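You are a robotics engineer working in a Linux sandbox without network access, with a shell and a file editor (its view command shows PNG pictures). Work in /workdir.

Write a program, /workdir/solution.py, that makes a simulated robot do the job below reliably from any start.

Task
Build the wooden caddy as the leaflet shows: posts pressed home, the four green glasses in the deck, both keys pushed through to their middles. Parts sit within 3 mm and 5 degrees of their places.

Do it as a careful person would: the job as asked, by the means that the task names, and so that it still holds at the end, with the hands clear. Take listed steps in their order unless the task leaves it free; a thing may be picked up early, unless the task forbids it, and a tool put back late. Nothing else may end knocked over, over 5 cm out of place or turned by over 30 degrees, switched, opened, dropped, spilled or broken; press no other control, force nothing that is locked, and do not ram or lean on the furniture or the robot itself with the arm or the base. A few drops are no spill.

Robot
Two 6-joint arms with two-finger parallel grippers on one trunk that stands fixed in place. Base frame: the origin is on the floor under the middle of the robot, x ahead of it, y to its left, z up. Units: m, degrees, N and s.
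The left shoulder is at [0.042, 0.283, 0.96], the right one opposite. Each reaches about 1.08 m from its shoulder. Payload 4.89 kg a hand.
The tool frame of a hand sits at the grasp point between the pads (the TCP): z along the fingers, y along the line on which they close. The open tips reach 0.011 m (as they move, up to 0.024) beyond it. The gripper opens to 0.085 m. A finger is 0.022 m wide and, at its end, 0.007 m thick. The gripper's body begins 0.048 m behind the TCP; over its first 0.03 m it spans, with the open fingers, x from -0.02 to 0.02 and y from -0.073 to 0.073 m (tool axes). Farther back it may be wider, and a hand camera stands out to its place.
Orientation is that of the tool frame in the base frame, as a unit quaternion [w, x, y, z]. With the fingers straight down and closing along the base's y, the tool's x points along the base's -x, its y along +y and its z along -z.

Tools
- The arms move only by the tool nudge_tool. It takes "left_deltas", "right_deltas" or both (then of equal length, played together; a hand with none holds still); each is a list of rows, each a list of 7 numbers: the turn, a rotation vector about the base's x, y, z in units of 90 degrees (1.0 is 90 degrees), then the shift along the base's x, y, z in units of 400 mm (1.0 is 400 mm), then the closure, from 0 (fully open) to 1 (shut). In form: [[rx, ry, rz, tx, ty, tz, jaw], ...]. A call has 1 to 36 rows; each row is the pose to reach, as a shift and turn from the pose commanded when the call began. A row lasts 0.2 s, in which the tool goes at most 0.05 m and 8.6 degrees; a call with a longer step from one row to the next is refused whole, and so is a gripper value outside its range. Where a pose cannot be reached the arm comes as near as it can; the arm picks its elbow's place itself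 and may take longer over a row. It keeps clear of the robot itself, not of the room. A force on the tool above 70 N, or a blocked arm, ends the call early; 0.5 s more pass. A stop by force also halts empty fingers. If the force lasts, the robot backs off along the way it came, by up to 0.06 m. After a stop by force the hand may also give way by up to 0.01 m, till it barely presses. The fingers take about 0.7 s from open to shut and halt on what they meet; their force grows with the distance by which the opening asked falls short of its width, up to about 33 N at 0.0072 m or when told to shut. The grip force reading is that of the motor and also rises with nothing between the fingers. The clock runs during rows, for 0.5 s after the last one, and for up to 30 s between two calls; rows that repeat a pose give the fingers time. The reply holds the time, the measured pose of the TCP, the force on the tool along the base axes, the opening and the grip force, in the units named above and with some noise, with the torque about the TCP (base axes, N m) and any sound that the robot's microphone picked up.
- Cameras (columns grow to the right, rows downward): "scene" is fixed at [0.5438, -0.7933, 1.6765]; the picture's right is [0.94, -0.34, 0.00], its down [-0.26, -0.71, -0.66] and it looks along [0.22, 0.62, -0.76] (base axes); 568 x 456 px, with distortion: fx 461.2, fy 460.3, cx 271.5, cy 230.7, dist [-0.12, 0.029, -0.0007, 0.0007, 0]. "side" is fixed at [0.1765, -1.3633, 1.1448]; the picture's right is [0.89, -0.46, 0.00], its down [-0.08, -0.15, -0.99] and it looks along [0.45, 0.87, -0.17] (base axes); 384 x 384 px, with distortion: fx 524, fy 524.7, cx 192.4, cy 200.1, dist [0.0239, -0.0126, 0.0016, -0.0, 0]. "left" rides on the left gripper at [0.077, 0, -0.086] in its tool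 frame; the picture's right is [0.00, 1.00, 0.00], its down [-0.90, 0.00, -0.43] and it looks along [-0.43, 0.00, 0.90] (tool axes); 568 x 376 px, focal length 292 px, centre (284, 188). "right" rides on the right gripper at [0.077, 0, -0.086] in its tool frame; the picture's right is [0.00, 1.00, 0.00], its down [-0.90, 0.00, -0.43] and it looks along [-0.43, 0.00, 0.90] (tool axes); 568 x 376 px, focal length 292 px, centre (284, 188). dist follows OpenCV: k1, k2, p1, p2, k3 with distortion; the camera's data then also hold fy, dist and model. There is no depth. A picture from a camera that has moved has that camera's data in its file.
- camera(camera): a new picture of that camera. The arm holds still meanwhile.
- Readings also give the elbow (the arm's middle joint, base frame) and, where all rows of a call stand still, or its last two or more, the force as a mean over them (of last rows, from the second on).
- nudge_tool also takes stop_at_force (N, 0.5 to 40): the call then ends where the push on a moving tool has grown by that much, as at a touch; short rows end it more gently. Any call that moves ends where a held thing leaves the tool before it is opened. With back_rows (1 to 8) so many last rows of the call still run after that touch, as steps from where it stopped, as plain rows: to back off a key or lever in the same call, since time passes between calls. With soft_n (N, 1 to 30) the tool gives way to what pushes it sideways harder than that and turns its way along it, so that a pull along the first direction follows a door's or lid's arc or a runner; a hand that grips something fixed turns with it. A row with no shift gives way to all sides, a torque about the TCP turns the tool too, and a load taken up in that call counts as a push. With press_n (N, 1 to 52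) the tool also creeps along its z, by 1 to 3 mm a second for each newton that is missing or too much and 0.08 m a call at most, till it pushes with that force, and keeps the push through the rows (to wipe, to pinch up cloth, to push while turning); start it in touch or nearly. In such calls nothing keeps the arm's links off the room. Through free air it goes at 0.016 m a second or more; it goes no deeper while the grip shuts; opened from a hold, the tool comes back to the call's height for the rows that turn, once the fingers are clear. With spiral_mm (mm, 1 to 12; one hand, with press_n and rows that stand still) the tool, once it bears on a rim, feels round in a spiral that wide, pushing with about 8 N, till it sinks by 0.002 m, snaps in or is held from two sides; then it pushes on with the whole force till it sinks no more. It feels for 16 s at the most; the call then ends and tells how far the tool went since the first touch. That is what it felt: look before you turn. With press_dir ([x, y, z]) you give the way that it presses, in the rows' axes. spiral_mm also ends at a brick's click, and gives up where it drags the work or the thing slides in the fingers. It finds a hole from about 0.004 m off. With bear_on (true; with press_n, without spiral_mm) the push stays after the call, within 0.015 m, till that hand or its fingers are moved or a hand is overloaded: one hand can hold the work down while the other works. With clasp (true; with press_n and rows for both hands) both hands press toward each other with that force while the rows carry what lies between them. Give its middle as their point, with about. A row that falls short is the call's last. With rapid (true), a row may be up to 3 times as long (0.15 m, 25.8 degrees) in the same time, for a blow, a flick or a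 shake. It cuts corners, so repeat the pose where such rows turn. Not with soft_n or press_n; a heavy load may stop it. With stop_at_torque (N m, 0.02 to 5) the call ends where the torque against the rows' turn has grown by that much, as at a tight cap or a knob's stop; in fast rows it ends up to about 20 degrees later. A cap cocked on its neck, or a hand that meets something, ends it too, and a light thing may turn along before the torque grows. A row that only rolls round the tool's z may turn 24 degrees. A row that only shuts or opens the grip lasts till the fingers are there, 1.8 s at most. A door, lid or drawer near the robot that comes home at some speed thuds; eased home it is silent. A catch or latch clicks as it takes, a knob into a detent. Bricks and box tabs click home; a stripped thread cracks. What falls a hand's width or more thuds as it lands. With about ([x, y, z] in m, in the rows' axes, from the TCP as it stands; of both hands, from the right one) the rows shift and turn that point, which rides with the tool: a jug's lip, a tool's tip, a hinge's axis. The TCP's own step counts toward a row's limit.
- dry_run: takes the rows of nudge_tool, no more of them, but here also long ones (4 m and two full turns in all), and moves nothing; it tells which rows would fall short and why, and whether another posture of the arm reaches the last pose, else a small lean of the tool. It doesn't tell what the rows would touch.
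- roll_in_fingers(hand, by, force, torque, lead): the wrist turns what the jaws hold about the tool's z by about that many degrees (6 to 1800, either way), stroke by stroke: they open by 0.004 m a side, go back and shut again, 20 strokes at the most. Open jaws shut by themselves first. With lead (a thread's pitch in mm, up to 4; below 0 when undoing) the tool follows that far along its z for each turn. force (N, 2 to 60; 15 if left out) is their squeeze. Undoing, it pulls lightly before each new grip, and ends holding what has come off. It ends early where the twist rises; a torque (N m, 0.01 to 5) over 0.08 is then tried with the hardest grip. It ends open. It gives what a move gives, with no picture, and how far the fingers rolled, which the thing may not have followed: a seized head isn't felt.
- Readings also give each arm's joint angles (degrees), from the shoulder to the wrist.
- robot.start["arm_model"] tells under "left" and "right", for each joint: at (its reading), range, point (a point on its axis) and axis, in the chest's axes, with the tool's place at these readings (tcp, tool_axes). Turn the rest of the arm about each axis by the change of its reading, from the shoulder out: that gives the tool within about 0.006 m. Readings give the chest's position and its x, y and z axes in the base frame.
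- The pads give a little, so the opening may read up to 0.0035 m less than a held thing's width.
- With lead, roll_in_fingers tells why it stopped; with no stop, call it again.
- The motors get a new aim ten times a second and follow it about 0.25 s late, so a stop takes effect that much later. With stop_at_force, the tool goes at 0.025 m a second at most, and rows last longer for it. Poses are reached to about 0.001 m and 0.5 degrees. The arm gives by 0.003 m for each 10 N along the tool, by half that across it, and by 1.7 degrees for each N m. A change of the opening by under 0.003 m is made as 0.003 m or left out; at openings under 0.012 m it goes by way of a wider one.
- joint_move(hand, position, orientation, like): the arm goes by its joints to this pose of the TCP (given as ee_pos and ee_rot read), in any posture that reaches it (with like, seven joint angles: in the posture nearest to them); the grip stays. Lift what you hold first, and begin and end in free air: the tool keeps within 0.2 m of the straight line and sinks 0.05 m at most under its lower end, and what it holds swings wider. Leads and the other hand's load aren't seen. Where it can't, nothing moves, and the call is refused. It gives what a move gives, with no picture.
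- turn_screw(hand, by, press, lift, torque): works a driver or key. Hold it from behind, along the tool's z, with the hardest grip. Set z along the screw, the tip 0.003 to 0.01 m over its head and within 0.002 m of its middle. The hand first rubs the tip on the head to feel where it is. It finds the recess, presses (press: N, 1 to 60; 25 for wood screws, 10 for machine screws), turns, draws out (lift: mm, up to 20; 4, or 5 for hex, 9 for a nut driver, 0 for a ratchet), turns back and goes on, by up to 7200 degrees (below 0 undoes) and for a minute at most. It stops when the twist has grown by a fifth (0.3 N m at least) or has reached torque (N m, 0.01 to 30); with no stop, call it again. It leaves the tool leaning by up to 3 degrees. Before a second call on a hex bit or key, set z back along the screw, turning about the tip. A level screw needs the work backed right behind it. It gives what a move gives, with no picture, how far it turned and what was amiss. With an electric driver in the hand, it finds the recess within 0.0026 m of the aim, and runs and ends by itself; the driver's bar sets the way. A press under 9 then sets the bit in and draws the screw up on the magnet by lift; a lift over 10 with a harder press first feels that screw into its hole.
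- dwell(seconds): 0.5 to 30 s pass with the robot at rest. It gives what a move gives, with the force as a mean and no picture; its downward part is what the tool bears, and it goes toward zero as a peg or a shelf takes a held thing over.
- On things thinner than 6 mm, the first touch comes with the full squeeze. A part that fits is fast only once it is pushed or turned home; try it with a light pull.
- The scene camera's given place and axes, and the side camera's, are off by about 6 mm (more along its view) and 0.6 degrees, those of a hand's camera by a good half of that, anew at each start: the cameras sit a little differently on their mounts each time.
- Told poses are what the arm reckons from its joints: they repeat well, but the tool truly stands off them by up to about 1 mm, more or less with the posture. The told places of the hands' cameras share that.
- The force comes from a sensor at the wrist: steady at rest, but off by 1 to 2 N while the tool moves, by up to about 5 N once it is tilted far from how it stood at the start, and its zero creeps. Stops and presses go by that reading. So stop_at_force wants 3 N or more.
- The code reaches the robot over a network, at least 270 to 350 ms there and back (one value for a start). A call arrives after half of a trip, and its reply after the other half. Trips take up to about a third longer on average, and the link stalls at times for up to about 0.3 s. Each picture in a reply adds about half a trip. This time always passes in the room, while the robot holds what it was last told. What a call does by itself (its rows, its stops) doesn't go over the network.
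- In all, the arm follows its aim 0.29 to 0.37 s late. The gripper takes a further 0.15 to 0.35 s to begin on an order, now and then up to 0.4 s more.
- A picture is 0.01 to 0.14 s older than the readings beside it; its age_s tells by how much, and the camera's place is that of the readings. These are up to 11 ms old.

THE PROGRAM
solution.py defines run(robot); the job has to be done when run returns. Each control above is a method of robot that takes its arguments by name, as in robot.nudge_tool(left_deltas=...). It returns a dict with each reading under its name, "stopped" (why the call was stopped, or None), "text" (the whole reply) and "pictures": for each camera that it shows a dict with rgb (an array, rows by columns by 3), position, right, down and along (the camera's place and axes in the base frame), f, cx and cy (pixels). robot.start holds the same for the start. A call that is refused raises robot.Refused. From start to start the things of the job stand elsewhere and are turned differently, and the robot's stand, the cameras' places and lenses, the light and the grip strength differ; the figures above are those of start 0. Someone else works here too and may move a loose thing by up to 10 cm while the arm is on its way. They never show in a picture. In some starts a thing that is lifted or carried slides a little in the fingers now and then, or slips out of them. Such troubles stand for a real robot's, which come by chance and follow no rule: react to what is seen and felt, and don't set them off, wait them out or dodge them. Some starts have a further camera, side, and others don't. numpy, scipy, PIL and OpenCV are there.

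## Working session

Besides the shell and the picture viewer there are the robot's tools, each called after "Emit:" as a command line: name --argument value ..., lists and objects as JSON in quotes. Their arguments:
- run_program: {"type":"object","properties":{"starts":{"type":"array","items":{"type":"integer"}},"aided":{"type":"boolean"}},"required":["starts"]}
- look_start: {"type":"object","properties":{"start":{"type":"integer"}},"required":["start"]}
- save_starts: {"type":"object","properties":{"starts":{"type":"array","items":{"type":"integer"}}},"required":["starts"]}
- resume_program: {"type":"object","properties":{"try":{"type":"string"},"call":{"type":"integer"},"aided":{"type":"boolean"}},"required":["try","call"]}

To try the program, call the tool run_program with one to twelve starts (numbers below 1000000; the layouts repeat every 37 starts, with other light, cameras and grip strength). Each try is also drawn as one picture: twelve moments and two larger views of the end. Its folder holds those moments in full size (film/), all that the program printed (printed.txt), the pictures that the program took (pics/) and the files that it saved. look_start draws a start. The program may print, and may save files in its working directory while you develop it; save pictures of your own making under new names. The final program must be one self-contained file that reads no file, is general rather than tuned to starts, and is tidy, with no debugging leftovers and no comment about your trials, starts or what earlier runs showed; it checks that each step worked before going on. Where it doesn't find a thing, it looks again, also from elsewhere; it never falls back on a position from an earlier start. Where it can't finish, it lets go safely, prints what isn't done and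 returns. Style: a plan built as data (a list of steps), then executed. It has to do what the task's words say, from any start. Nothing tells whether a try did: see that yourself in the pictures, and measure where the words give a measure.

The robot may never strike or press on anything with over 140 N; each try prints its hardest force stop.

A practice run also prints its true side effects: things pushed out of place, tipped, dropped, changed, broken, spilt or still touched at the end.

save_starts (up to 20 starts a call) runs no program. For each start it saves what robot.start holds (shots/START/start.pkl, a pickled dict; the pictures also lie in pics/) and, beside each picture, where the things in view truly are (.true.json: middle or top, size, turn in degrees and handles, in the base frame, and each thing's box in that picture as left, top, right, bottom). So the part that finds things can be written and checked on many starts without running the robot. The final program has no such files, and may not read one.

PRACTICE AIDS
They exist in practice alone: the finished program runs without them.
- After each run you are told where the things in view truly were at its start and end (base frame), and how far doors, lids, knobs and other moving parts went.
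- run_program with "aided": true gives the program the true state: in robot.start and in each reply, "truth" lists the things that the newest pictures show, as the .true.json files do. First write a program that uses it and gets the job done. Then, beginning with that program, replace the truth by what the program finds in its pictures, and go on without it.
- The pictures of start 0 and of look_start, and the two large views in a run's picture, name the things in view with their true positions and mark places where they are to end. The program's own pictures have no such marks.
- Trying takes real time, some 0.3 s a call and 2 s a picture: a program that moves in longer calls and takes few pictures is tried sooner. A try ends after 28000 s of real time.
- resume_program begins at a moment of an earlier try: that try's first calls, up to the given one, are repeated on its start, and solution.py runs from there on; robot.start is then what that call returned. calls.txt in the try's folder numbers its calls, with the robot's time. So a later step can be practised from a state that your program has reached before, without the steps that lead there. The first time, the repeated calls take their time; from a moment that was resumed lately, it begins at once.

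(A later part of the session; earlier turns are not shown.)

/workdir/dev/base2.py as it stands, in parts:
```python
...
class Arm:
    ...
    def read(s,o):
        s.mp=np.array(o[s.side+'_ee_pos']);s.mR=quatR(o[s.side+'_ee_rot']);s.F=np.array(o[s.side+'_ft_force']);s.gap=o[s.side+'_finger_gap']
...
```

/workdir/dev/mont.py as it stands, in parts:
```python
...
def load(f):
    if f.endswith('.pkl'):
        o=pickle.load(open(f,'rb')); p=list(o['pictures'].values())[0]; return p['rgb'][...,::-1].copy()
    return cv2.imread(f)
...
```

View /workdir/v/a.png

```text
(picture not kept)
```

```bash
cd /workdir; df -h . | tail -1; mkdir -p src; cat > src/p1_geometry.py <<'E'
"""Builds the wooden glass caddy: posts, deck, glasses, handle, keys.

The parts are found by matching their known shapes to the hand cameras' pictures. Each step of
PLAN picks a part, measures how it lies in the fingers, fits it and checks the result by sight.
"""
import itertools
from dataclasses import dataclass
from functools import cached_property

import cv2
import numpy as np
from scipy.spatial.transform import Rotation

MM = 0.001
X, Y, Z = np.eye(3)


class Trouble(Exception):
    """An attempt did not work; the step may be tried anew."""


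# ------------------------------------------------------------------ poses (4 x 4 matrices)

def frame(axes=np.eye(3), origin=np.zeros(3)):
    axes, origin = np.asarray(axes, float), np.asarray(origin, float)
    pose = np.zeros(np.broadcast_shapes(axes.shape[:-2], origin.shape[:-1]) + (4, 4))
    pose[..., :3, :3], pose[..., :3, 3], pose[..., 3, 3] = axes, origin, 1
    return pose


def shift(vector):
    return frame(origin=vector)


def matrix(rotvec):
    return Rotation.from_rotvec(rotvec).as_matrix()


def rotvec(axes):
    return Rotation.from_matrix(axes).as_rotvec()


def turn(axis, degrees):
    return frame(matrix(np.multiply.outer(np.radians(degrees), axis)))


def inverse(pose):
    back = np.swapaxes(pose[..., :3, :3], -1, -2)
    return frame(back, -(back @ pose[..., :3, 3:])[..., 0])


def rotate(pose, vectors):
    return vectors @ np.swapaxes(pose[..., :3, :3], -1, -2)


def apply(pose, points):
    origin = pose[..., :3, 3]
    return rotate(pose, points) + (origin if np.ndim(points) == 1 else origin[..., None, :])


def norm(vectors):
    return np.sqrt(np.einsum("...i,...i", vectors, vectors))


def unit(vectors):
    return vectors / np.maximum(norm(vectors), 1e-12)[..., None]


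def nudged(pose, step):
    """The pose turned about its own origin by step[:3] and shifted by step[3:] (base axes)."""
    return frame(matrix(step[..., :3]) @ pose[..., :3, :3], pose[..., :3, 3] + step[..., 3:])


def step_between(start, end):
    spin = rotvec(end[..., :3, :3] @ np.swapaxes(start[..., :3, :3], -1, -2))
    return np.concatenate([spin, end[..., :3, 3] - start[..., :3, 3]], -1)


def heading(azimuth, elevation=0.0):
    azimuth, elevation = np.broadcast_arrays(np.radians(azimuth), np.radians(elevation))
    flat = np.cos(elevation)
    return np.stack([flat * np.cos(azimuth), flat * np.sin(azimuth), np.sin(elevation)], -1)


def azimuth_of(vector):
    return np.degrees(np.arctan2(vector[..., 1], vector[..., 0]))


def grid(*axes):
    """All combinations of the given values, one column for each axis."""
    return np.stack(np.meshgrid(*axes, indexing="ij"), -1).reshape(-1, len(axes)).astype(float)


# ------------------------------------------------------------------ shapes
# A shape's x runs along its length, y across its width and z through its thickness.

def box(x, y, z):
    """Middle and half size of a box given by its ranges in mm."""
    ranges = np.array([x, y, z], float) * MM
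    return np.array([ranges.mean(1), np.abs(ranges[:, 1] - ranges[:, 0]) / 2])


def box_points(solid, spacing):
    middle, half = solid
    cells = grid(*[np.linspace(-1, 1, int(np.ceil(2 * h / spacing)) + 1) for h in half])
    return middle + half * cells[np.abs(cells).max(1) == 1]


def box_distance(solid, points):
    outside = np.abs(points - solid[0]) - solid[1]
    return norm(np.maximum(outside, 0)) + np.minimum(outside.max(-1), 0)


def box_blocks(solid, eye, points):
    """Which of the sight lines from the eye to the points pass through the box."""
    rays = points - eye
    rays = np.where(np.abs(rays) < 1e-9, 1e-9, rays)
    first, second = (solid[0] - solid[1] - eye) / rays, (solid[0] + solid[1] - eye) / rays
    enter, leave = np.minimum(first, second).max(-1), np.maximum(first, second).min(-1)
    return (enter < leave) & (enter < 1) & (leave > 0)


def loft(sections, middle=(0, 0, 0)):
    """Edges (start, end, normal, normal) of a bar with sections (x, half width, half thickness)."""
    corners = [(1, 1), (-1, 1), (-1, -1), (1, -1)]
    rings = (np.array([[(x, w * a, t * b) for a, b in corners] for x, w, t in sections]) + middle) * MM
    rise = np.diff(rings, axis=0)
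    faces = np.stack([unit(rise[:, k, :1] * out - (rise[:, k] @ out)[:, None] * X)
                      for k, out in enumerate([Z, -Y, -Z, Y])], 1)
    edges = []
    for k in range(4):
        before = -X
        for i, normal in enumerate([*faces[:, k], X]):
            if norm(normal) < 0.5:
                continue
            if normal @ before < 0.99:
                edges.append((rings[i, k], rings[i, (k + 1) % 4], before, normal))
            if i < len(faces) and norm(faces[i, k - 1]) > 0.5 and rise[i, k, 0] > 0:
                edges.append((rings[i, k], rings[i + 1, k], normal, faces[i, k - 1]))
            before = normal
    for i, k in itertools.product(range(len(rise)), range(4)):
        if rise[i, k, 0] == 0:
            edges.append((rings[i, k], rings[i + 1, k], faces[i, 1], corners[k][1] * Z))
    return edges


def opening(middle, first, second, normal, sides=4):
    """Edges of a hole's rim with the half axes first and second: square, or round with many sides."""
    angles = (np.arange(sides + 1) + 0.5) * 2 * np.pi / sides
    ring = (np.outer(np.cos(angles), first) + np.outer(np.sin(angles), second)) / np.cos(np.pi / sides)
    ring = (ring + middle) * MM
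    return [(a, b, normal, normal) for a, b in zip(ring, ring[1:])]


class Wooden:
    """A shape with sharp edges, sampled for matching, and boxes that stand for its bulk."""

    def __init__(self, name, colour, edges, solids, spacing):
        self.name, self.colour, self.solids = name, colour, solids
        samples = []
        for index, (start, end, one, other) in enumerate(edges):
            length = norm(end - start)
            count = int(np.ceil(min(length / spacing, np.sqrt(8 * length / spacing))))
            for along in (np.arange(count) + 0.75) / (count + 0.5):
                samples.append([*start + along * (end - start), *unit(end - start), *one, *other, index])
        samples = np.array(samples)
        self.points, self.tangents = samples[:, :3], samples[:, 3:6]
        self.normals = samples[:, 6:9], samples[:, 9:12]
        self.edge_index = samples[:, 12].astype(int)
        self.skin = np.vstack([box_points(solid, 12 * MM) for solid in solids])
        self.half = np.abs(self.skin).max(0)

    def outline(self, eye, pick=slice(None)):
        """Points and tangents of the edges, and which face the eye or eyes (all in own axes)."""
        points = self.points[pick]
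        sight = unit(eye[..., None, :] - points)
        facing = np.maximum(*[np.einsum("...i,...i", sight, n[pick]) for n in self.normals]) > 0.08
        return points, self.tangents[pick], facing

    def distance(self, points):
        return np.min([box_distance(solid, points) for solid in self.solids], 0)


class Glass:
    """A tapered shot glass with its mouth toward +x."""
    name, colour, solids = "glass", "glass", []
    HALF, MOUTH, FOOT, RIM = 32 * MM, 23 * MM, 18.7 * MM, 22.3 * MM
    TAPER = np.degrees(np.arctan((MOUTH - FOOT) / (2 * HALF)))

    def __init__(self):
        self.half = np.array([self.HALF, self.MOUTH, self.MOUTH])
        spokes = np.roll(heading(np.arange(0, 360, 30)), 1, axis=1)
        self.skin = np.vstack([x * X + self.radius(x) * spokes for x in np.linspace(-1, 1, 5) * self.HALF])

    def radius(self, x):
        return (self.MOUTH + self.FOOT) / 2 + (self.MOUTH - self.FOOT) / 2 * np.clip(x / self.HALF, -1, 1)

    def distance(self, points):
        along = points[..., 0]
        outside = np.stack([np.abs(along) - self.HALF, norm(points[..., 1:]) - self.radius(along)], -1)
        return norm(np.maximum(outside, 0)) + np.minimum(outside.max(-1), 0)


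def plank(name, width, thickness, holes):
    """A board of the caddy's length with holes (x, half length, half width, sides), in mm."""
    w, t = width / 2, thickness / 2
    edges = loft([(-163, w, t), (163, w, t)])
    for (x, a, b, sides), up in itertools.product(holes, (Z, -Z)):
        edges += opening(x * X + t * up, a * X, b * Y, up, sides)
    return Wooden(name, "wood", edges, [box((-163, 163), (-w, w), (-t, t))], 3.5 * MM)


def work_board():
    """The grey board with the three strips on which deck, handle and keys are laid out."""
    solids = [box((-330, 330), (-170, 170), (-4.5, 4.5)), box((195, 315), (-123, -97), (4.5, 14.5)),
              box((108, 116), (14, 146), (4.5, 14.5)), box((-116, -108), (14, 146), (4.5, 14.5))]
    edges = []
    for middle, (length, w, t) in np.array(solids) / MM:
        edges += loft([(-length, w, t), (length, w, t)], middle)
    return Wooden("board", "grey", edges, solids, 6 * MM)


POST_PLACES = (-136, 136)
GLASS_PLACES = (-87, -29, 29, 87)
BOARD = work_board()
BASE = plank("base", 80, 20, [(x, 12.3, 9.3, 4) for x in POST_PLACES])
DECK = plank("deck", 58, 8, [(x, 9.8, 15.8, 4) for x in POST_PLACES] + [(x, 22, 22, 24) for x in GLASS_PLACES])
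HANDLE = plank("handle", 30, 12, [(x, 9.8, 9.8, 4) for x in POST_PLACES])
POST = Wooden(
    "post", "wood",
    loft([(-86, 11, 8), (-85, 12, 9), (-73, 12, 9), (-73, 24, 9), (-47, 24, 9), (-47, 15, 9), (49, 15, 9),
          (49, 9, 9), (85, 9, 9), (86, 8, 8)])
    + [edge for side in (Y, -Y) for edge in opening(66.5 * X + 9 * side, 5.3 * X, 5.3 * Z, side)],
    [box((-86, -73), (-12, 12), (-9, 9)), box((-73, -47), (-24, 24), (-9, 9)),
     box((-47, 49), (-15, 15), (-9, 9)), box((49, 86), (-9, 9), (-9, 9))], 3 * MM)
KEY = Wooden("key", "pale", loft([(-30, 3.5, 3.5), (-28.5, 5, 5), (28.5, 5, 5), (30, 3.5, 3.5)]),
             [box((-30, 30), (-5, 5), (-5, 5))], 2 * MM)
GLASS = Glass()
UPRIGHT = turn(Y, -90)


@dataclass(eq=False)
class Part:
    shape: object
    pose: np.ndarray = None
    seat: np.ndarray = None  # its pose on the caddy's base, once it is fitted

    @property
    def middle(self):
        return self.pose[:3, 3]

    def distance(self, points):
        return self.shape.distance(apply(inverse(self.pose), points))


E
cat > dev/k.py <<'E'
exec(open('/workdir/src/p1_geometry.py').read())
import pickle
np.set_printoptions(suppress=True,precision=4,linewidth=200)
M=[]
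for i in range(40):
    s=pickle.load(open(f'/workdir/shots/{i}/start.pkl','rb'))
    for h in ('left','right'):
        p=s['pictures'][h];T=frame(Rotation.from_quat(s[h+'_ee_rot'],scalar_first=True).as_matrix(),s[h+'_ee_pos'])
        C=frame(np.array([p['right'],p['down'],p['along']]).T,p['position'])
        m=inverse(T)@C;M.append([*m[:3,3],*m[:3,2],*m[:3,0],p['f'],p['cx'],p['cy'],*p['rgb'].shape[:2],*T[:3,3],T[2,2],s[h+'_finger_gap'],'dist' in p,*s['chest position'],s[h+'_joint angles'][-1]])
M=np.array(M);print(M.mean(0));print(M.std(0));print(M.min(0));print(M.max(0))
for s in (BOARD,BASE,DECK,HANDLE,POST,KEY): print(s.name,len(s.points),len(s.skin))
E
python3 dev/k.py
```

```text
/dev/vda        252G  1.6G   80G   2% /
[  0.0769   0.      -0.0862  -0.4304  -0.0005   0.9026  -0.0001   1.       0.0005 292.3    284.     188.     376.     568.       0.5794   0.0269   1.0652  -1.       0.0852   0.      -0.      -0.
   0.96     4.7688]
[0.0007 0.0007 0.0006 0.0008 0.001  0.0004 0.0011 0.     0.001  0.     0.     0.     0.     0.     0.0568 0.2505 0.0313 0.     0.0001 0.     0.0001 0.0001 0.0001 6.7412]
[  0.0755  -0.0015  -0.0871  -0.4319  -0.0037   0.9019  -0.0022   1.      -0.0019 292.3    284.     188.     376.     568.       0.4902  -0.339    1.0175  -1.       0.085    0.      -0.0002  -0.0002
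   0.9597 -12.3   ]
[  0.0788   0.0018  -0.085   -0.4279   0.0016   0.9039   0.0023   1.       0.0031 292.3    284.     188.     376.     568.       0.6955   0.3959   1.1198  -1.       0.0853   0.       0.0003   0.0002
   0.9602  18.5   ]
board 440 3544
base 304 534
deck 676 348
handle 260 232
post 434 216
key 152 24
```

```bash
cd /workdir; cat > dev/k.py <<'E'
exec(open('/workdir/src/p1_geometry.py').read())
import pickle,glob
np.set_printoptions(suppress=True,precision=4,linewidth=200)
M={'left':[],'right':[]}
for f in glob.glob('/workdir/runs/00[56]*/*.pkl'):
    o=pickle.load(open(f,'rb'));h,p=list(o['pictures'].items())[0]
    if h=='scene':continue
    T=frame(o['tool'][1],o['tool'][0]);C=frame(np.array([p['right'],p['down'],p['along']]).T,p['position'])
    m=inverse(T)@C;M[h].append([*m[:3,3],*m[:3,2],*m[:3,0]])
for h in M: print(np.mean(M[h],0),np.std(M[h],0),len(M[h]))
E
python3 dev/k.py
```

```text
[ 0.0764 -0.     -0.0865 -0.4299 -0.0002  0.9029  0.0007  1.      0.0005] [0.0002 0.0002 0.0002 0.0007 0.0008 0.0003 0.0008 0.     0.0007] 26
[ 0.0768 -0.0008 -0.0858 -0.4298  0.0004  0.9029  0.0004  1.     -0.0002] [0.0006 0.0009 0.0002 0.001  0.0009 0.0005 0.0007 0.     0.0009] 27
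```

```bash
cd /workdir; cat > dev/k.py <<'E'
exec(open('/workdir/src/p1_geometry.py').read())
import pickle,glob
np.set_printoptions(suppress=True,precision=1,linewidth=200)
for f in sorted(glob.glob('/workdir/runs/006*/*.pkl')):
    o=pickle.load(open(f,'rb'));h,p=list(o['pictures'].items())[0]
    if h=='scene':continue
    T=frame(o['tool'][1],o['tool'][0]);C=frame(np.array([p['right'],p['down'],p['along']]).T,p['position'])
    m=inverse(T)@C;print(f.split('/')[-1],h[0],m[:3,3]*1e3,end='; ')
s=pickle.load(open(f'/workdir/shots/4/start.pkl','rb'))
for h in ('left','right'):
        p=s['pictures'][h];T=frame(Rotation.from_quat(s[h+'_ee_rot'],scalar_first=True).as_matrix(),s[h+'_ee_pos'])
        C=frame(np.array([p['right'],p['down'],p['along']]).T,p['position']);print(h,(inverse(T)@C)[:3,3]*1e3)
E
python3 dev/k.py
```

```text
deckin.pkl r [ 77.   -1.3 -86. ]; deckover.pkl r [ 76.8  -1.1 -86.2]; gheld0.pkl r [ 77.2  -1.1 -85.8]; gheld1.pkl r [ 77.   -1.1 -85.8]; gin0.pkl r [ 77.6  -0.9 -85.9]; gin1.pkl r [ 76.1   1.  -85.8]; gover0.pkl r [ 76.7  -1.  -85.7]; gover1.pkl r [ 76.8   1.3 -85.7]; gpre0.pkl r [ 77.1  -1.2 -85.6]; gpre1.pkl r [ 77.3  -1.4 -85.7]; handlein.pkl r [ 77.   -1.3 -86. ]; handleover.pkl r [ 77.   -0.9 -85.6]; hold.pkl r [ 75.6  -0.5 -86. ]; kfar0.pkl l [ 76.4  -0.  -86.3]; kfar1.pkl l [ 76.   -0.2 -86.8]; kheld0.pkl l [ 76.4  -0.3 -87. ]; kheld1.pkl l [ 76.9   0.  -86.2]; kin0.pkl l [ 76.6  -0.3 -86.4]; kin1.pkl l [ 76.3   0.  -86.5]; kover0.pkl l [ 76.5   0.1 -86.3]; kover1.pkl l [ 76.6  -0.2 -86.7]; kpre0.pkl l [ 76.4  -0.4 -86.4]; kpre1.pkl l [ 76.2   0.3 -86.3]; left [ 76.9  -0.1 -86.9]
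right [ 75.6  -0.3 -86. ]
```

```bash
cd /workdir; cat > src/p2_arm.py <<'E'
# ------------------------------------------------------------------ the room

TABLE_HEIGHT = 0.76


class Room:
    """What is known of the table: the board, the parts and the clutter behind the board."""
    CLUTTER = [box((-700, 700), (-900, -185), (-10, 70)), box((-700, 700), (-900, -225), (-10, 150)),
               box((-700, 700), (-900, -270), (-10, 270))]

    def __init__(self):
        self.board = Part(BOARD)
        self.parts = []

    @property
    def table(self):
        return TABLE_HEIGHT if self.board.pose is None else self.board.middle[2] - 4.5 * MM

    def known(self, but=()):
        return [part for part in [self.board, *self.parts] if part.pose is not None and part not in but]

    def clearance(self, points, radii=0.0, ignore=(), enough=0.05):
        """For each set of balls (points and radii), its least distance to anything, up to enough."""
        radii = np.broadcast_to(radii, points.shape[:-1])
        free = np.minimum(points[..., 2] - radii - self.table, enough)
        if self.board.pose is None:
            return (points[..., 2] - radii - self.table - 0.2).min(-1)
        for part in self.known(ignore):
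            extent = np.abs(part.pose[:3, :3]) @ part.shape.half + enough
            near = points[..., 2] - radii < part.middle[2] + extent[2]
            near[near] = (np.abs(points[near] - part.middle) < extent + radii[near, None]).all(-1)
            if near.any():
                free[near] = np.minimum(free[near], part.distance(points[near]) - radii[near])
        local = apply(inverse(self.board.pose), points)
        near = local[..., 1] - radii - enough < -BOARD.half[1]
        for solid in self.CLUTTER:
            free[near] = np.minimum(free[near], box_distance(solid, local[near]) - radii[near])
        return free.min(-1)


# ------------------------------------------------------------------ the arms

FULL_GAP = 0.085
DOWN = frame(np.diag([-1.0, 1.0, -1.0]))
CAMERA_MOUNT = shift([0.0769, 0, -0.0862]) @ turn(Y, -25.47) @ turn(Z, 90)
HAND_BALLS = np.array([[0, 0, -98, 39], [0, 0, -125, 41], [0, 0, -155, 43], [0, 0, -190, 45], [0, 0, -230, 50],
                       [0, 0, -255, 50], [82, 0, -97, 31], [55, 0, -128, 22]]) * MM
FINGER_BALLS = np.array([[0, 0, 0, 30], [0, 35, -50, 42], [0, -35, -50, 42]]) * MM


def tip_reach(gap):
    """How far the finger tips stand beyond the TCP: they swing on links as they close."""
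    link = 0.057
    return 0.024 - link + np.sqrt(link ** 2 - (gap / 2 - 0.0062) ** 2)


def finger_solids(gap):
    inner, tip = gap / 2 / MM, tip_reach(gap) / MM
    pieces = [(11, inner, inner + 7.5, tip - 20, tip), (11, inner, inner + 11, tip - 38, tip - 20),
              (14, inner + 1, inner + 20, tip - 50, tip - 37), (20, inner, inner + 31, -80, tip - 44)]
    return [box((-half, half), (side * near, side * far), (back, front))
            for half, near, far, back, front in pieces for side in (1, -1)] + [box((-20, 20), (-30, 30), (-80, -48))]


def eased(count):
    share = np.arange(1, count + 1) / count
    return share * share * (3 - 2 * share)


class Arm:
    """One arm: its kinematics, the pose last commanded, its readings and what it carries."""

    def __init__(self, robot, side, room):
        self.robot, self.side, self.room = robot, side, room
        self.sign = 1 if side == "left" else -1
        self.other = self.load = self.grip = None
        model = robot.start["arm_model"][side]
        joints, across = np.array(model["point"]), np.array(model["axis"][1])
        self.foot = joints[0] + robot.start["chest position"]
        self.upper, self.fore, self.wrist = (norm(np.cross(joints[b] - joints[a], across))
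                                             for a, b in ((1, 3), (3, 4), (5, 6)))
        self.hand = norm(model["tcp"] - joints[6])
        self.offset = (joints[6] - joints[0]) @ across
        self.read(robot.start)
        self.aim, self.opening = self.pose, FULL_GAP
        self.rest = shift([0.42, self.sign * 0.42, 1.08]) @ DOWN
        self.mount = CAMERA_MOUNT
        self.camera_bias = robot.start["pictures"][side]["position"] - (self.pose @ CAMERA_MOUNT)[:3, 3]

    def read(self, reply):
        quaternion = np.roll(reply[f"{self.side}_ee_rot"], -1)
        self.pose = frame(Rotation.from_quat(quaternion).as_matrix(), reply[f"{self.side}_ee_pos"])
        self.force = np.array(reply[f"{self.side}_ft_force"])
        self.gap = reply[f"{self.side}_finger_gap"]

    # --- kinematics and clearance

    def solve(self, poses):
        """Joint angles (degrees) and the chain of joint places for tool poses, with the elbow up."""
        tool_x, tool_z = poses[..., :3, 0], poses[..., :3, 2]
        knuckle = poses[..., :3, 3] - self.hand * tool_z
        spoke = knuckle - self.foot
        pan = azimuth_of(spoke) - np.degrees(np.arcsin(np.clip(self.offset / norm(spoke[..., :2]), -1, 1)))
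        ahead, across = heading(pan), heading(pan + 90)
        link = unit(np.cross(tool_z, across))
        wrist = knuckle - self.wrist * link
        out, up = ((wrist - self.foot) * ahead).sum(-1), wrist[..., 2] - self.foot[2]
        cosine = (out ** 2 + up ** 2 - self.upper ** 2 - self.fore ** 2) / (2 * self.upper * self.fore)
        bend = np.arccos(np.clip(cosine, -1, 1))
        lift = np.arctan2(out, up) - np.arctan2(self.fore * np.sin(bend), self.upper + self.fore * np.cos(bend))
        pitch = lift + bend + np.arctan2(link[..., 2], (link * ahead).sum(-1))
        swing = np.arccos(np.clip(-self.sign * (tool_z * across).sum(-1), -1, 1))
        roll = self.sign * np.arctan2((np.cross(link, tool_x) * tool_z).sum(-1), -(link * tool_x).sum(-1))
        angles = np.stack([-self.sign * pan, *np.degrees([lift, bend, pitch, swing, roll])], -1)
        elbow = self.foot + self.upper * heading(pan, 90 - np.degrees(lift))
        return angles, (knuckle, wrist, wrist - self.offset * across, elbow)

    def slack(self, poses):
        """Degrees left to the nearest joint limit or singular posture; negative if out of reach."""
        angles = self.solve(poses)[0]
        return np.minimum(angles - [-100, -60, 20, 20, 22, -168], [100, 105, 150, 235, 158, 168] - angles).min(-1)

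    def balls(self, poses, hand=HAND_BALLS):
        """Middles and radii of balls that cover the hand, the wrist and the forearm."""
        knuckle, wrist, fore, elbow = self.solve(poses)[1]
        links = [(knuckle, wrist, (0.5, 1.1), 0.05), (wrist, fore, (0.5, 1.1), 0.052),
                 (fore, elbow, np.linspace(0.14, 1, 7), 0.06)]
        middles = np.stack([a + share * (b - a) for a, b, shares, _ in links for share in shares], -2)
        radii = [radius for _, _, shares, radius in links for _ in shares]
        return np.concatenate([apply(poses, hand[:, :3]), middles], -2), np.concatenate([hand[:, 3], radii])

    def bulk(self, poses):
        return self.balls(poses, np.vstack([FINGER_BALLS, HAND_BALLS]))

    def distance_to_other(self, poses, other_pose=None):
        middles, radii = self.bulk(poses)
        others, other_radii = self.other.bulk(self.other.aim if other_pose is None else other_pose)
        return (norm(middles[..., None, :] - others) - radii[:, None] - other_radii).min((-1, -2))

    def clearance(self, poses, gap, ignore=(), enough=0.05):
        """Least distance from the room to the fingers or, less a spare, to the rest of the arm."""
        ignore = [*ignore, self.load]
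        fingers = np.vstack([box_points(solid, (8 if solid[1][0] < 12 * MM else 20) * MM)
                             for solid in finger_solids(gap)])
        middles, radii = self.balls(poses)
        return np.minimum(self.room.clearance(apply(poses, fingers), 0, ignore, enough),
                          self.room.clearance(middles, radii + 3 * MM, ignore, enough))

    def travel_clearance(self, poses, gap):
        free = np.minimum(self.clearance(poses, gap), self.distance_to_other(poses) - 0.015)
        if self.load:
            skin = apply(poses @ self.grip, self.load.shape.skin)
            free = np.minimum(free, self.room.clearance(skin, ignore=[self.load]))
            others, radii = self.other.bulk(self.other.aim)
            free = np.minimum(free, (norm(skin[..., ::5, None, :] - others) - radii).min((-1, -2)))
        return free

    # --- routes

    def coordinates(self, pose):
        """Position, lean and a yaw that is unwound like the last joint, so that blends stay in range."""
        axis = np.cross(-Z, pose[:3, 2])
        lean = unit(axis) * np.arctan2(norm(axis), -pose[2, 2])
        yaw = azimuth_of(-matrix(-lean) @ pose[:3, 0])
        angles = self.solve(pose)[0]
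        yaw += 360 * np.round((self.sign * (angles[5] - angles[0]) - yaw) / 360)
        return np.array([*pose[:3, 3], *lean[:2], np.radians(yaw)])

    @staticmethod
    def blend(start, end, speed):
        """Rows of poses between two coordinates; speed is in m a row."""
        change = end - start
        rows = max(norm(change[:3]) / speed, np.degrees(norm(change[3:5]) + abs(change[5])) / 8)
        if rows < 1e-3:
            return np.empty((0, 4, 4))
        points = start + eased(int(np.ceil(1.5 * rows)))[:, None] * change
        return frame(matrix(points[:, 3:] * [1, 1, 0]) @ matrix(points[:, 3:] * Z), points[:, :3]) @ DOWN

    def detours(self, start, end):
        """Lists of corners from start to end: straight, over the top, and by way of nearer places."""
        yield [start, end]
        places = grid([0.4, 0.5, 0.6, 0.7], (start[1] + end[1]) / 2 + np.array([-0.12, 0, 0.12]))
        lowest = min(start[2], end[2])
        for height in sorted({*np.arange(lowest, 1.16, 0.035), max(start[2], end[2])}):
            first, last = (np.array([*c[:2], max(c[2], height), *c[3:]]) for c in (start, end))
            yield [start, first, last, end]
            yield [start, first, np.array([*first[:3], *last[3:]]), last, end]
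            yield [start, first, np.array([*last[:3], *first[3:]]), last, end]
            for place in places:
                before, after = (np.array([*place, height, *c[3:]]) for c in (start, end))
                yield [start, first, (before + after) / 2, last, end]
                yield [start, first, before, after, last, end]
                yield [start, before, after, end]

    def route(self, goal, gap, margin=0.025):
        """Rows of a short, low and free way to the goal, or None."""
        start, end = self.coordinates(self.aim), self.coordinates(goal)
        ends = np.array([self.aim, goal])
        end_free, least_slack = self.travel_clearance(ends, gap), min(self.slack(ends).min(), 0) - 4
        legs = {}

        def leg(a, b):
            key = a.tobytes() + b.tobytes()
            if key not in legs:
                poses = self.blend(a, b, 0.025 if self.load else 0.04)
                good = not len(poses) or self.slack(poses).min() > least_slack
                if good and len(poses):
                    away = norm(poses[:, None, :3, 3] - ends[:, :3, 3])
                    needed = np.minimum((end_free - 1.5 * MM + 0.15 * away).min(1), margin)
                    good = (self.travel_clearance(poses, gap) >= needed).all()
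                legs[key] = poses if good else None
            return legs[key]

        def effort(corners):
            corners = np.array(corners)
            steps, height = np.diff(corners, axis=0), (corners[1:, 2] + corners[:-1, 2]) / 2 - self.room.table
            return (np.hypot(norm(steps[:, :3]), 0.15 * norm(steps[:, 3:])) * (0.1 + height)).sum()

        for corners in sorted(self.detours(start, end), key=effort):
            if all(leg(a, b) is not None for a, b in zip(corners, corners[1:])):
                return np.concatenate([leg(a, b) for a, b in zip(corners, corners[1:])] + [goal[None]])
        return None

    # --- motion

    def play(self, poses, **options):
        """Sends rows of poses and keeps track of the commanded pose. Returns the last reply."""
        for first in range(0, len(poses), 36):
            chunk = np.array(poses[first:first + 36])
            steps = step_between(self.aim, chunk) / np.repeat([np.pi / 2, 0.4], 3)
            rows = [[*map(float, step), float(1 - self.opening / FULL_GAP)] for step in steps]
            reply = self.robot.nudge_tool(**{f"{self.side}_deltas": rows}, **options)
            self.read(reply)
            self.other.read(reply)
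            cut_short = reply["stopped"] or "press_n" in options or "out of reach" in reply["text"]
            self.aim = self.pose if cut_short else chunk[-1]
            if self.load:
                self.load.pose = self.pose @ self.grip
            if cut_short:
                break
        return reply

    def line(self, goal, speed=0.02, rest=0, **options):
        """Moves straight to the goal and stays there for rest rows."""
        step = step_between(self.aim, goal)
        count = max(1, int(np.ceil(max(norm(step[3:]) / speed, np.degrees(norm(step[:3])) / 5))))
        shares = np.minimum(np.arange(1, count + rest + 1) / count, 1)
        return self.play(nudged(self.aim, shares[:, None] * step), **options)

    def go(self, goal):
        """Travels to the goal through free air."""
        rows = self.route(goal, self.gap)
        if rows is None:
            raise Trouble(f"the {self.side} arm has no free way")
        self.play(rows)
        self.check_load()
        if norm(self.pose[:3, 3] - goal[:3, 3]) > 0.008:
            raise Trouble(f"the {self.side} arm stopped short")

    def set_gap(self, opening):
        if opening != self.opening:
            self.opening = opening
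            self.play([self.aim])

    def holds(self, shape):
        return 2 * shape.half[1] * 0.7 < self.gap < 2 * shape.half[1] + 3 * MM

    def check_load(self):
        if self.load and not self.holds(self.load.shape):
            lost, self.load = self.load, None
            lost.pose = None
            raise Trouble(f"the {lost.shape.name} slipped out of the fingers")

    def park(self):
        if norm(self.aim[:3, 3] - self.rest[:3, 3]) > 0.01:
            self.go(self.rest)

    # --- looking

    def viewpoints(self, target, sights, distances):
        """Tool poses that show the target above the fingers, along each sight line with each roll."""
        rolls = turn(Z, np.arange(-180, 180, 22.5))
        sights, distances = np.atleast_2d(sights), np.atleast_1d(distances)
        axes = np.cross(-Z, sights)
        lean = frame(matrix(unit(axes) * np.arctan2(norm(axes), -sights[:, 2])[:, None]), target)
        back = shift(-distances[:, None] * Z) @ turn(X, -5) @ inverse(self.mount)
        return lean[:, None, None] @ rolls @ DOWN @ back[:, None]

    def take_best(self, poses, costs, margin=0.02):
        """Goes to the cheapest of the poses that is in reach and free; False if there is none."""
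        poses, costs = poses.reshape(-1, 4, 4), np.broadcast_to(costs, poses.shape[:-2]).ravel()
        usable = np.flatnonzero((self.slack(poses) > 3) & (poses[:, 2, 2] < -0.2) & np.isfinite(costs))
        usable = usable[np.argsort(costs[usable])]
        for first in range(0, len(usable), 24):
            batch = poses[usable[first:first + 24]]
            for pose in batch[self.travel_clearance(batch, self.gap) > margin][:2]:
                if self.route(pose, self.gap) is not None:
                    self.go(pose)
                    return True
        return False

    def view(self, target, distance, sight=-Z, yaw=None):
        """A picture of the target from as near the wished distance, sight line and yaw as can be."""
        sights = unit(np.vstack([sight] + [sight + size * heading(np.arange(0, 360, 45)) for size in (0.25, 0.5, 0.9)]))
        distances = distance * np.array([1, 1.25, 1.6])
        poses = self.viewpoints(target, sights, distances)
        wished = self.aim[:3, 1] if yaw is None else heading(yaw + 90)
        costs = (2 * norm(sights - sight)[:, None, None] + 2 * np.log(distances)[:, None]
                 + (0.3 if yaw is None else 1.0) * norm(poses[..., :3, 1] - wished) + 0.5 * poses[..., 2, 2])
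        if not self.take_best(poses, costs):
            raise Trouble(f"the {self.side} camera cannot get a view")
        return self.look()

    def look(self):
        return Picture(self, self.robot.camera(camera=self.side)["pictures"][self.side])


E
cat > dev/collect.py <<'E'
import pickle
class Picture:
    def __init__(s,arm,d): s.d=d
def run(robot):
    room=Room();L=Arm(robot,'left',room);R=Arm(robot,'right',room);L.other=R;R.other=L
    log=[];T=list(robot.start['truth'])
    def look(a,tag):
        o=robot.camera(camera=a.side);log.append(dict(tag=tag,side=a.side,d=o['pictures'][a.side],gap=a.gap,pose=a.pose,other=a.other.pose));T.extend(o['truth'])
    tag=['']
    Arm.look=lambda a:look(a,tag[0])
    op=Arm.play
    def play(a,poses,**k):
        r=op(a,poses,**k);q=np.delete(r[a.side+'_joint angles'],2)
        print(a.side,len(poses),np.round(q),np.round(a.solve(a.pose)[0]-q,1),r['stopped'] or '','reach' in r['text']);return r
    Arm.play=play
    deck=np.array([t for t in T if t['name']=='caddy deck'][0]['centre'])
    tag[0]='wide'
    for a in (L,R):
        a.go(shift([0.62,a.sign*0.2,1.15])@turn(Y,12)@DOWN);a.look()
    room.board.pose=B=shift([deck[0]+.045,deck[1],.7645])@turn(Z,90)
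    room.parts=[Part(GLASS,shift(t['centre'])@UPRIGHT) for t in T if 'green' in t['name']]
    for a in (L,R):
        a.other.park();s=a.sign;tag[0]='cal'
        for (x,y),dist,sight,yaw in [((.2*s,0),.3,-Z,0),((.14*s,.03),.22,heading(0,-55),0),((.12*s,.05),.2,heading(-90*s,-55),90*s),((.1*s,.05),.22,heading(90*s,-70),-90*s),((.0,.05),.2,heading(-30*s,-80),-30*s)]:
            a.view(apply(B,np.array([x,y,.015])),dist,sight,yaw)
    tag[0]='glass'
    for x,y in [(-.3,.11),(-.3,-.07)]:
        R.view(apply(B,np.array([x,y,.015])),.3,-Z,0)
    tag[0]='close'
    G=[]
    for t in T:
        if 'green' in t['name'] and not any(norm(np.array(t['centre'])-g['centre'])<.01 for g in G): G.append(t)
    for g in G:
        if g['tilt']>20: R.view(np.array(g['centre']),.18,-Z)
    st={k:v for k,v in robot.start.items()}
    pickle.dump(dict(start=st,log=log,truth=T),open('data.pkl','wb'))
E
cat src/p1_geometry.py src/p2_arm.py dev/collect.py > solution.py
```

```text
(no output)
```

Emit:
run_program --starts '[3]' --aided true

```text
start 3: the program crashed; ended at 90 s after 31 calls; force stops 0; side effects: none; picture: runs/007_start3/film.png
truly, at the start (base frame, m): pale key middle [0.89, 0.265, 0.784], turned -90.0 degrees; pale key middle [0.89, 0.205, 0.784], turned -90.0 degrees; caddy deck middle [0.735, -0.02, 0.783], turned -90.0 degrees; caddy handle middle [0.655, -0.02, 0.785], turned -90.0 degrees; green shot glass middle [0.696, -0.29, 0.801], turned 178.0 degrees; green shot glass middle [0.807, -0.283, 0.801], turned -101.0 degrees; green shot glass middle [0.741, -0.418, 0.781], turned 174.0 degrees; green shot glass middle [0.892, -0.413, 0.781], turned 19.0 degrees; caddy post middle [0.718, 0.275, 0.778], turned -2.0 degrees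; caddy post middle [0.718, 0.197, 0.778], turned -2.0 degrees; long grey work board middle [0.78, -0.02, 0.769], turned -90.0 degrees; caddy base middle [0.85, -0.02, 0.779], turned -90.0 degrees; table carton front wall middle [0.979, 0.16, 0.795], turned to -0.0 degrees (shut 0.0, open 90.0); table carton top flap middle [1.005, 0.16, 0.828], turned to -0.0 degrees (shut 0.0, open 100.0); table carton slotted tuck middle [1.032, 0.16, 0.818], turned to 0.0 degrees (shut 0.0, open 80.0)
truly, at the end (base frame, m): pale key middle [0.89, 0.265, 0.784], turned -90.0 degrees; pale key middle [0.89, 0.205, 0.784], turned -90.0 degrees; caddy deck middle [0.735, -0.02, 0.783], turned -90.0 degrees; caddy handle middle [0.655, -0.02, 0.785], turned -90.0 degrees; green shot glass middle [0.696, -0.29, 0.801], turned 178.0 degrees; green shot glass middle [0.807, -0.283, 0.801], turned -101.0 degrees; green shot glass middle [0.741, -0.418, 0.781], turned 174.0 degrees; green shot glass middle [0.892, -0.413, 0.781], turned 19.0 degrees; caddy post middle [0.718, 0.275, 0.778], turned -2.0 degrees; caddy post middle [0.718, 0.197, 0.778], turned -2.0 degrees; caddy leaflet middle [1.07, -0.4, 0.893], turned -90.0 degrees; caddy base middle [0.85, -0.02, 0.779], turned -90.0 degrees; long grey work board middle [0.78, -0.02, 0.769], turned -90.0 degrees
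truly, parts that move: table carton front wall turns from 0 (shut) to 90 (open) degrees: -0 at the start, -0 to -0 on the way, -0 at the end; table carton top flap turns from 0 (shut) to 100 (open) degrees: -0 at the start, -0 to -0 on the way, -0 at the end; table carton slotted tuck turns from 0 (shut) to 80 (open) degrees: 0 at the start, 0 to 0 on the way, 0 at the end; kitchen scale tare button slides from 0 (shut) to 2 (open) mm: -0 at the start, -0 to -0 on the way, -0 at the end
left 7 [ 8. 20. 63. 71. 88.  8.] [ 0.2 -8.3 23.8 15.6 -0.1  0.2]  False
right 6 [ 8. 20. 63. 71. 88.  8.] [ 0.3 -8.2 23.9 15.6  0.   0.2]  False
right 14 [-22. -22. 116.  95.  90. -22.] [-0.  -3.4 16.8 13.3 -0.  -0. ]  False
left 12 [ 7. 69.  2. 52. 88.  6.] [  0.3 -21.3  52.9  31.6  -0.1   0.2]  True
left 8 [ 15.  33.  90. 137.  94.  15.] [-0.6  7.5  6.6 14.1 -0.2 -0.5]  False
left 29 [ -9.  43.  94. 124.  36.  75.] [ 7.1  4.8  6.2 21.1 -0.9 12.2]  False
left 53 [ 32.  67.  27.  70. 123. -50.] [ -3.8 -12.1  33.7  24.    1.6  -4.2]  False
left 21 [23. 60. 35. 85. 88.  0.] [ 0.2 -6.1 25.6 19.6 -0.   0.2]  False
left 28 [-22. -22. 116.  94.  90. -22.] [ 0.  -3.5 16.8 13.2 -0.   0. ]  False
right 20 [ 4. 64. 14. 57. 88.  4.] [  0.2 -16.7  43.4  26.7  -0.1   0.1]  False
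right 8 [ 12.  31.  94. 139.  93.  11.] [-0.5  7.9  6.4 14.3 -0.1 -0.6]  False
right 27 [ -8.  38.  93. 124.  49.  80.] [ 5.7  4.9  7.5 17.4 -0.5  7.6]  False
right 51 [ 30.  60.  41.  79. 124. -53.] [-4.  -8.6 27.1 21.1  1.5 -4.5]  False
right 21 [21. 56. 43. 89. 89. -2.] [ 0.1 -4.5 22.7 18.1 -0.   0.1]  False
right 15 [-3. 36. 64. 80. 91. -2.] [-0.1 -6.4 22.6 16.1  0.1 -0.1]  False
right 8 [-2. 70.  2. 51. 91. -2.] [ -0.1 -21.8  53.9  32.3   0.1  -0.1]  True
Traceback (most recent call last):
  File "solution.py", line 600, in run
    R.view(apply(B,np.array([x,y,.015])),.3,-Z,0)
    ~~~~~~^^^^^^^^^^^^^^^^^^^^^^^^^^^^^^^^^^^^^^^
  File "solution.py", line 565, in view
    if not self.take_best(poses, costs):
           ~~~~~~~~~~~~~~^^^^^^^^^^^^^^
  File "solution.py", line 553, in take_best
    self.go(pose)
    ~~~~~~~^^^^^^
  File "solution.py", line 513, in go
    raise Trouble(f"the {self.side} arm stopped short")
<run_path>.Trouble: the right arm stopped short
```

```bash
cd /workdir; python3 - <<'E'
s=open('src/p2_arm.py').read()
a=s.index("        self.upper, self.fore, self.wrist");b=s.index("        self.offset =")
s=s[:a]+'''        self.upper, self.fore = norm(np.cross(joints[[3, 4]] - joints[[1, 3]], across))
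        self.wrist, self.hand = np.abs(np.array(model["axis"][5:]) @ (model["tcp"] - joints[5]))
'''+s[b:]
open('src/p2_arm.py','w').write(s)
s=open('dev/collect.py').read()
s=s.replace("        print(a.side,len(poses)","        if abs(a.solve(a.pose)[0]-q).max()>1.2 or r['stopped'] or 'reach' in r['text']: print(a.side,len(poses)").replace("r['text']);return r","r['text'])\n        return r")
open('dev/collect.py','w').write(s)
E
cat src/p1_geometry.py src/p2_arm.py dev/collect.py > solution.py
```

```text
(no output)
```

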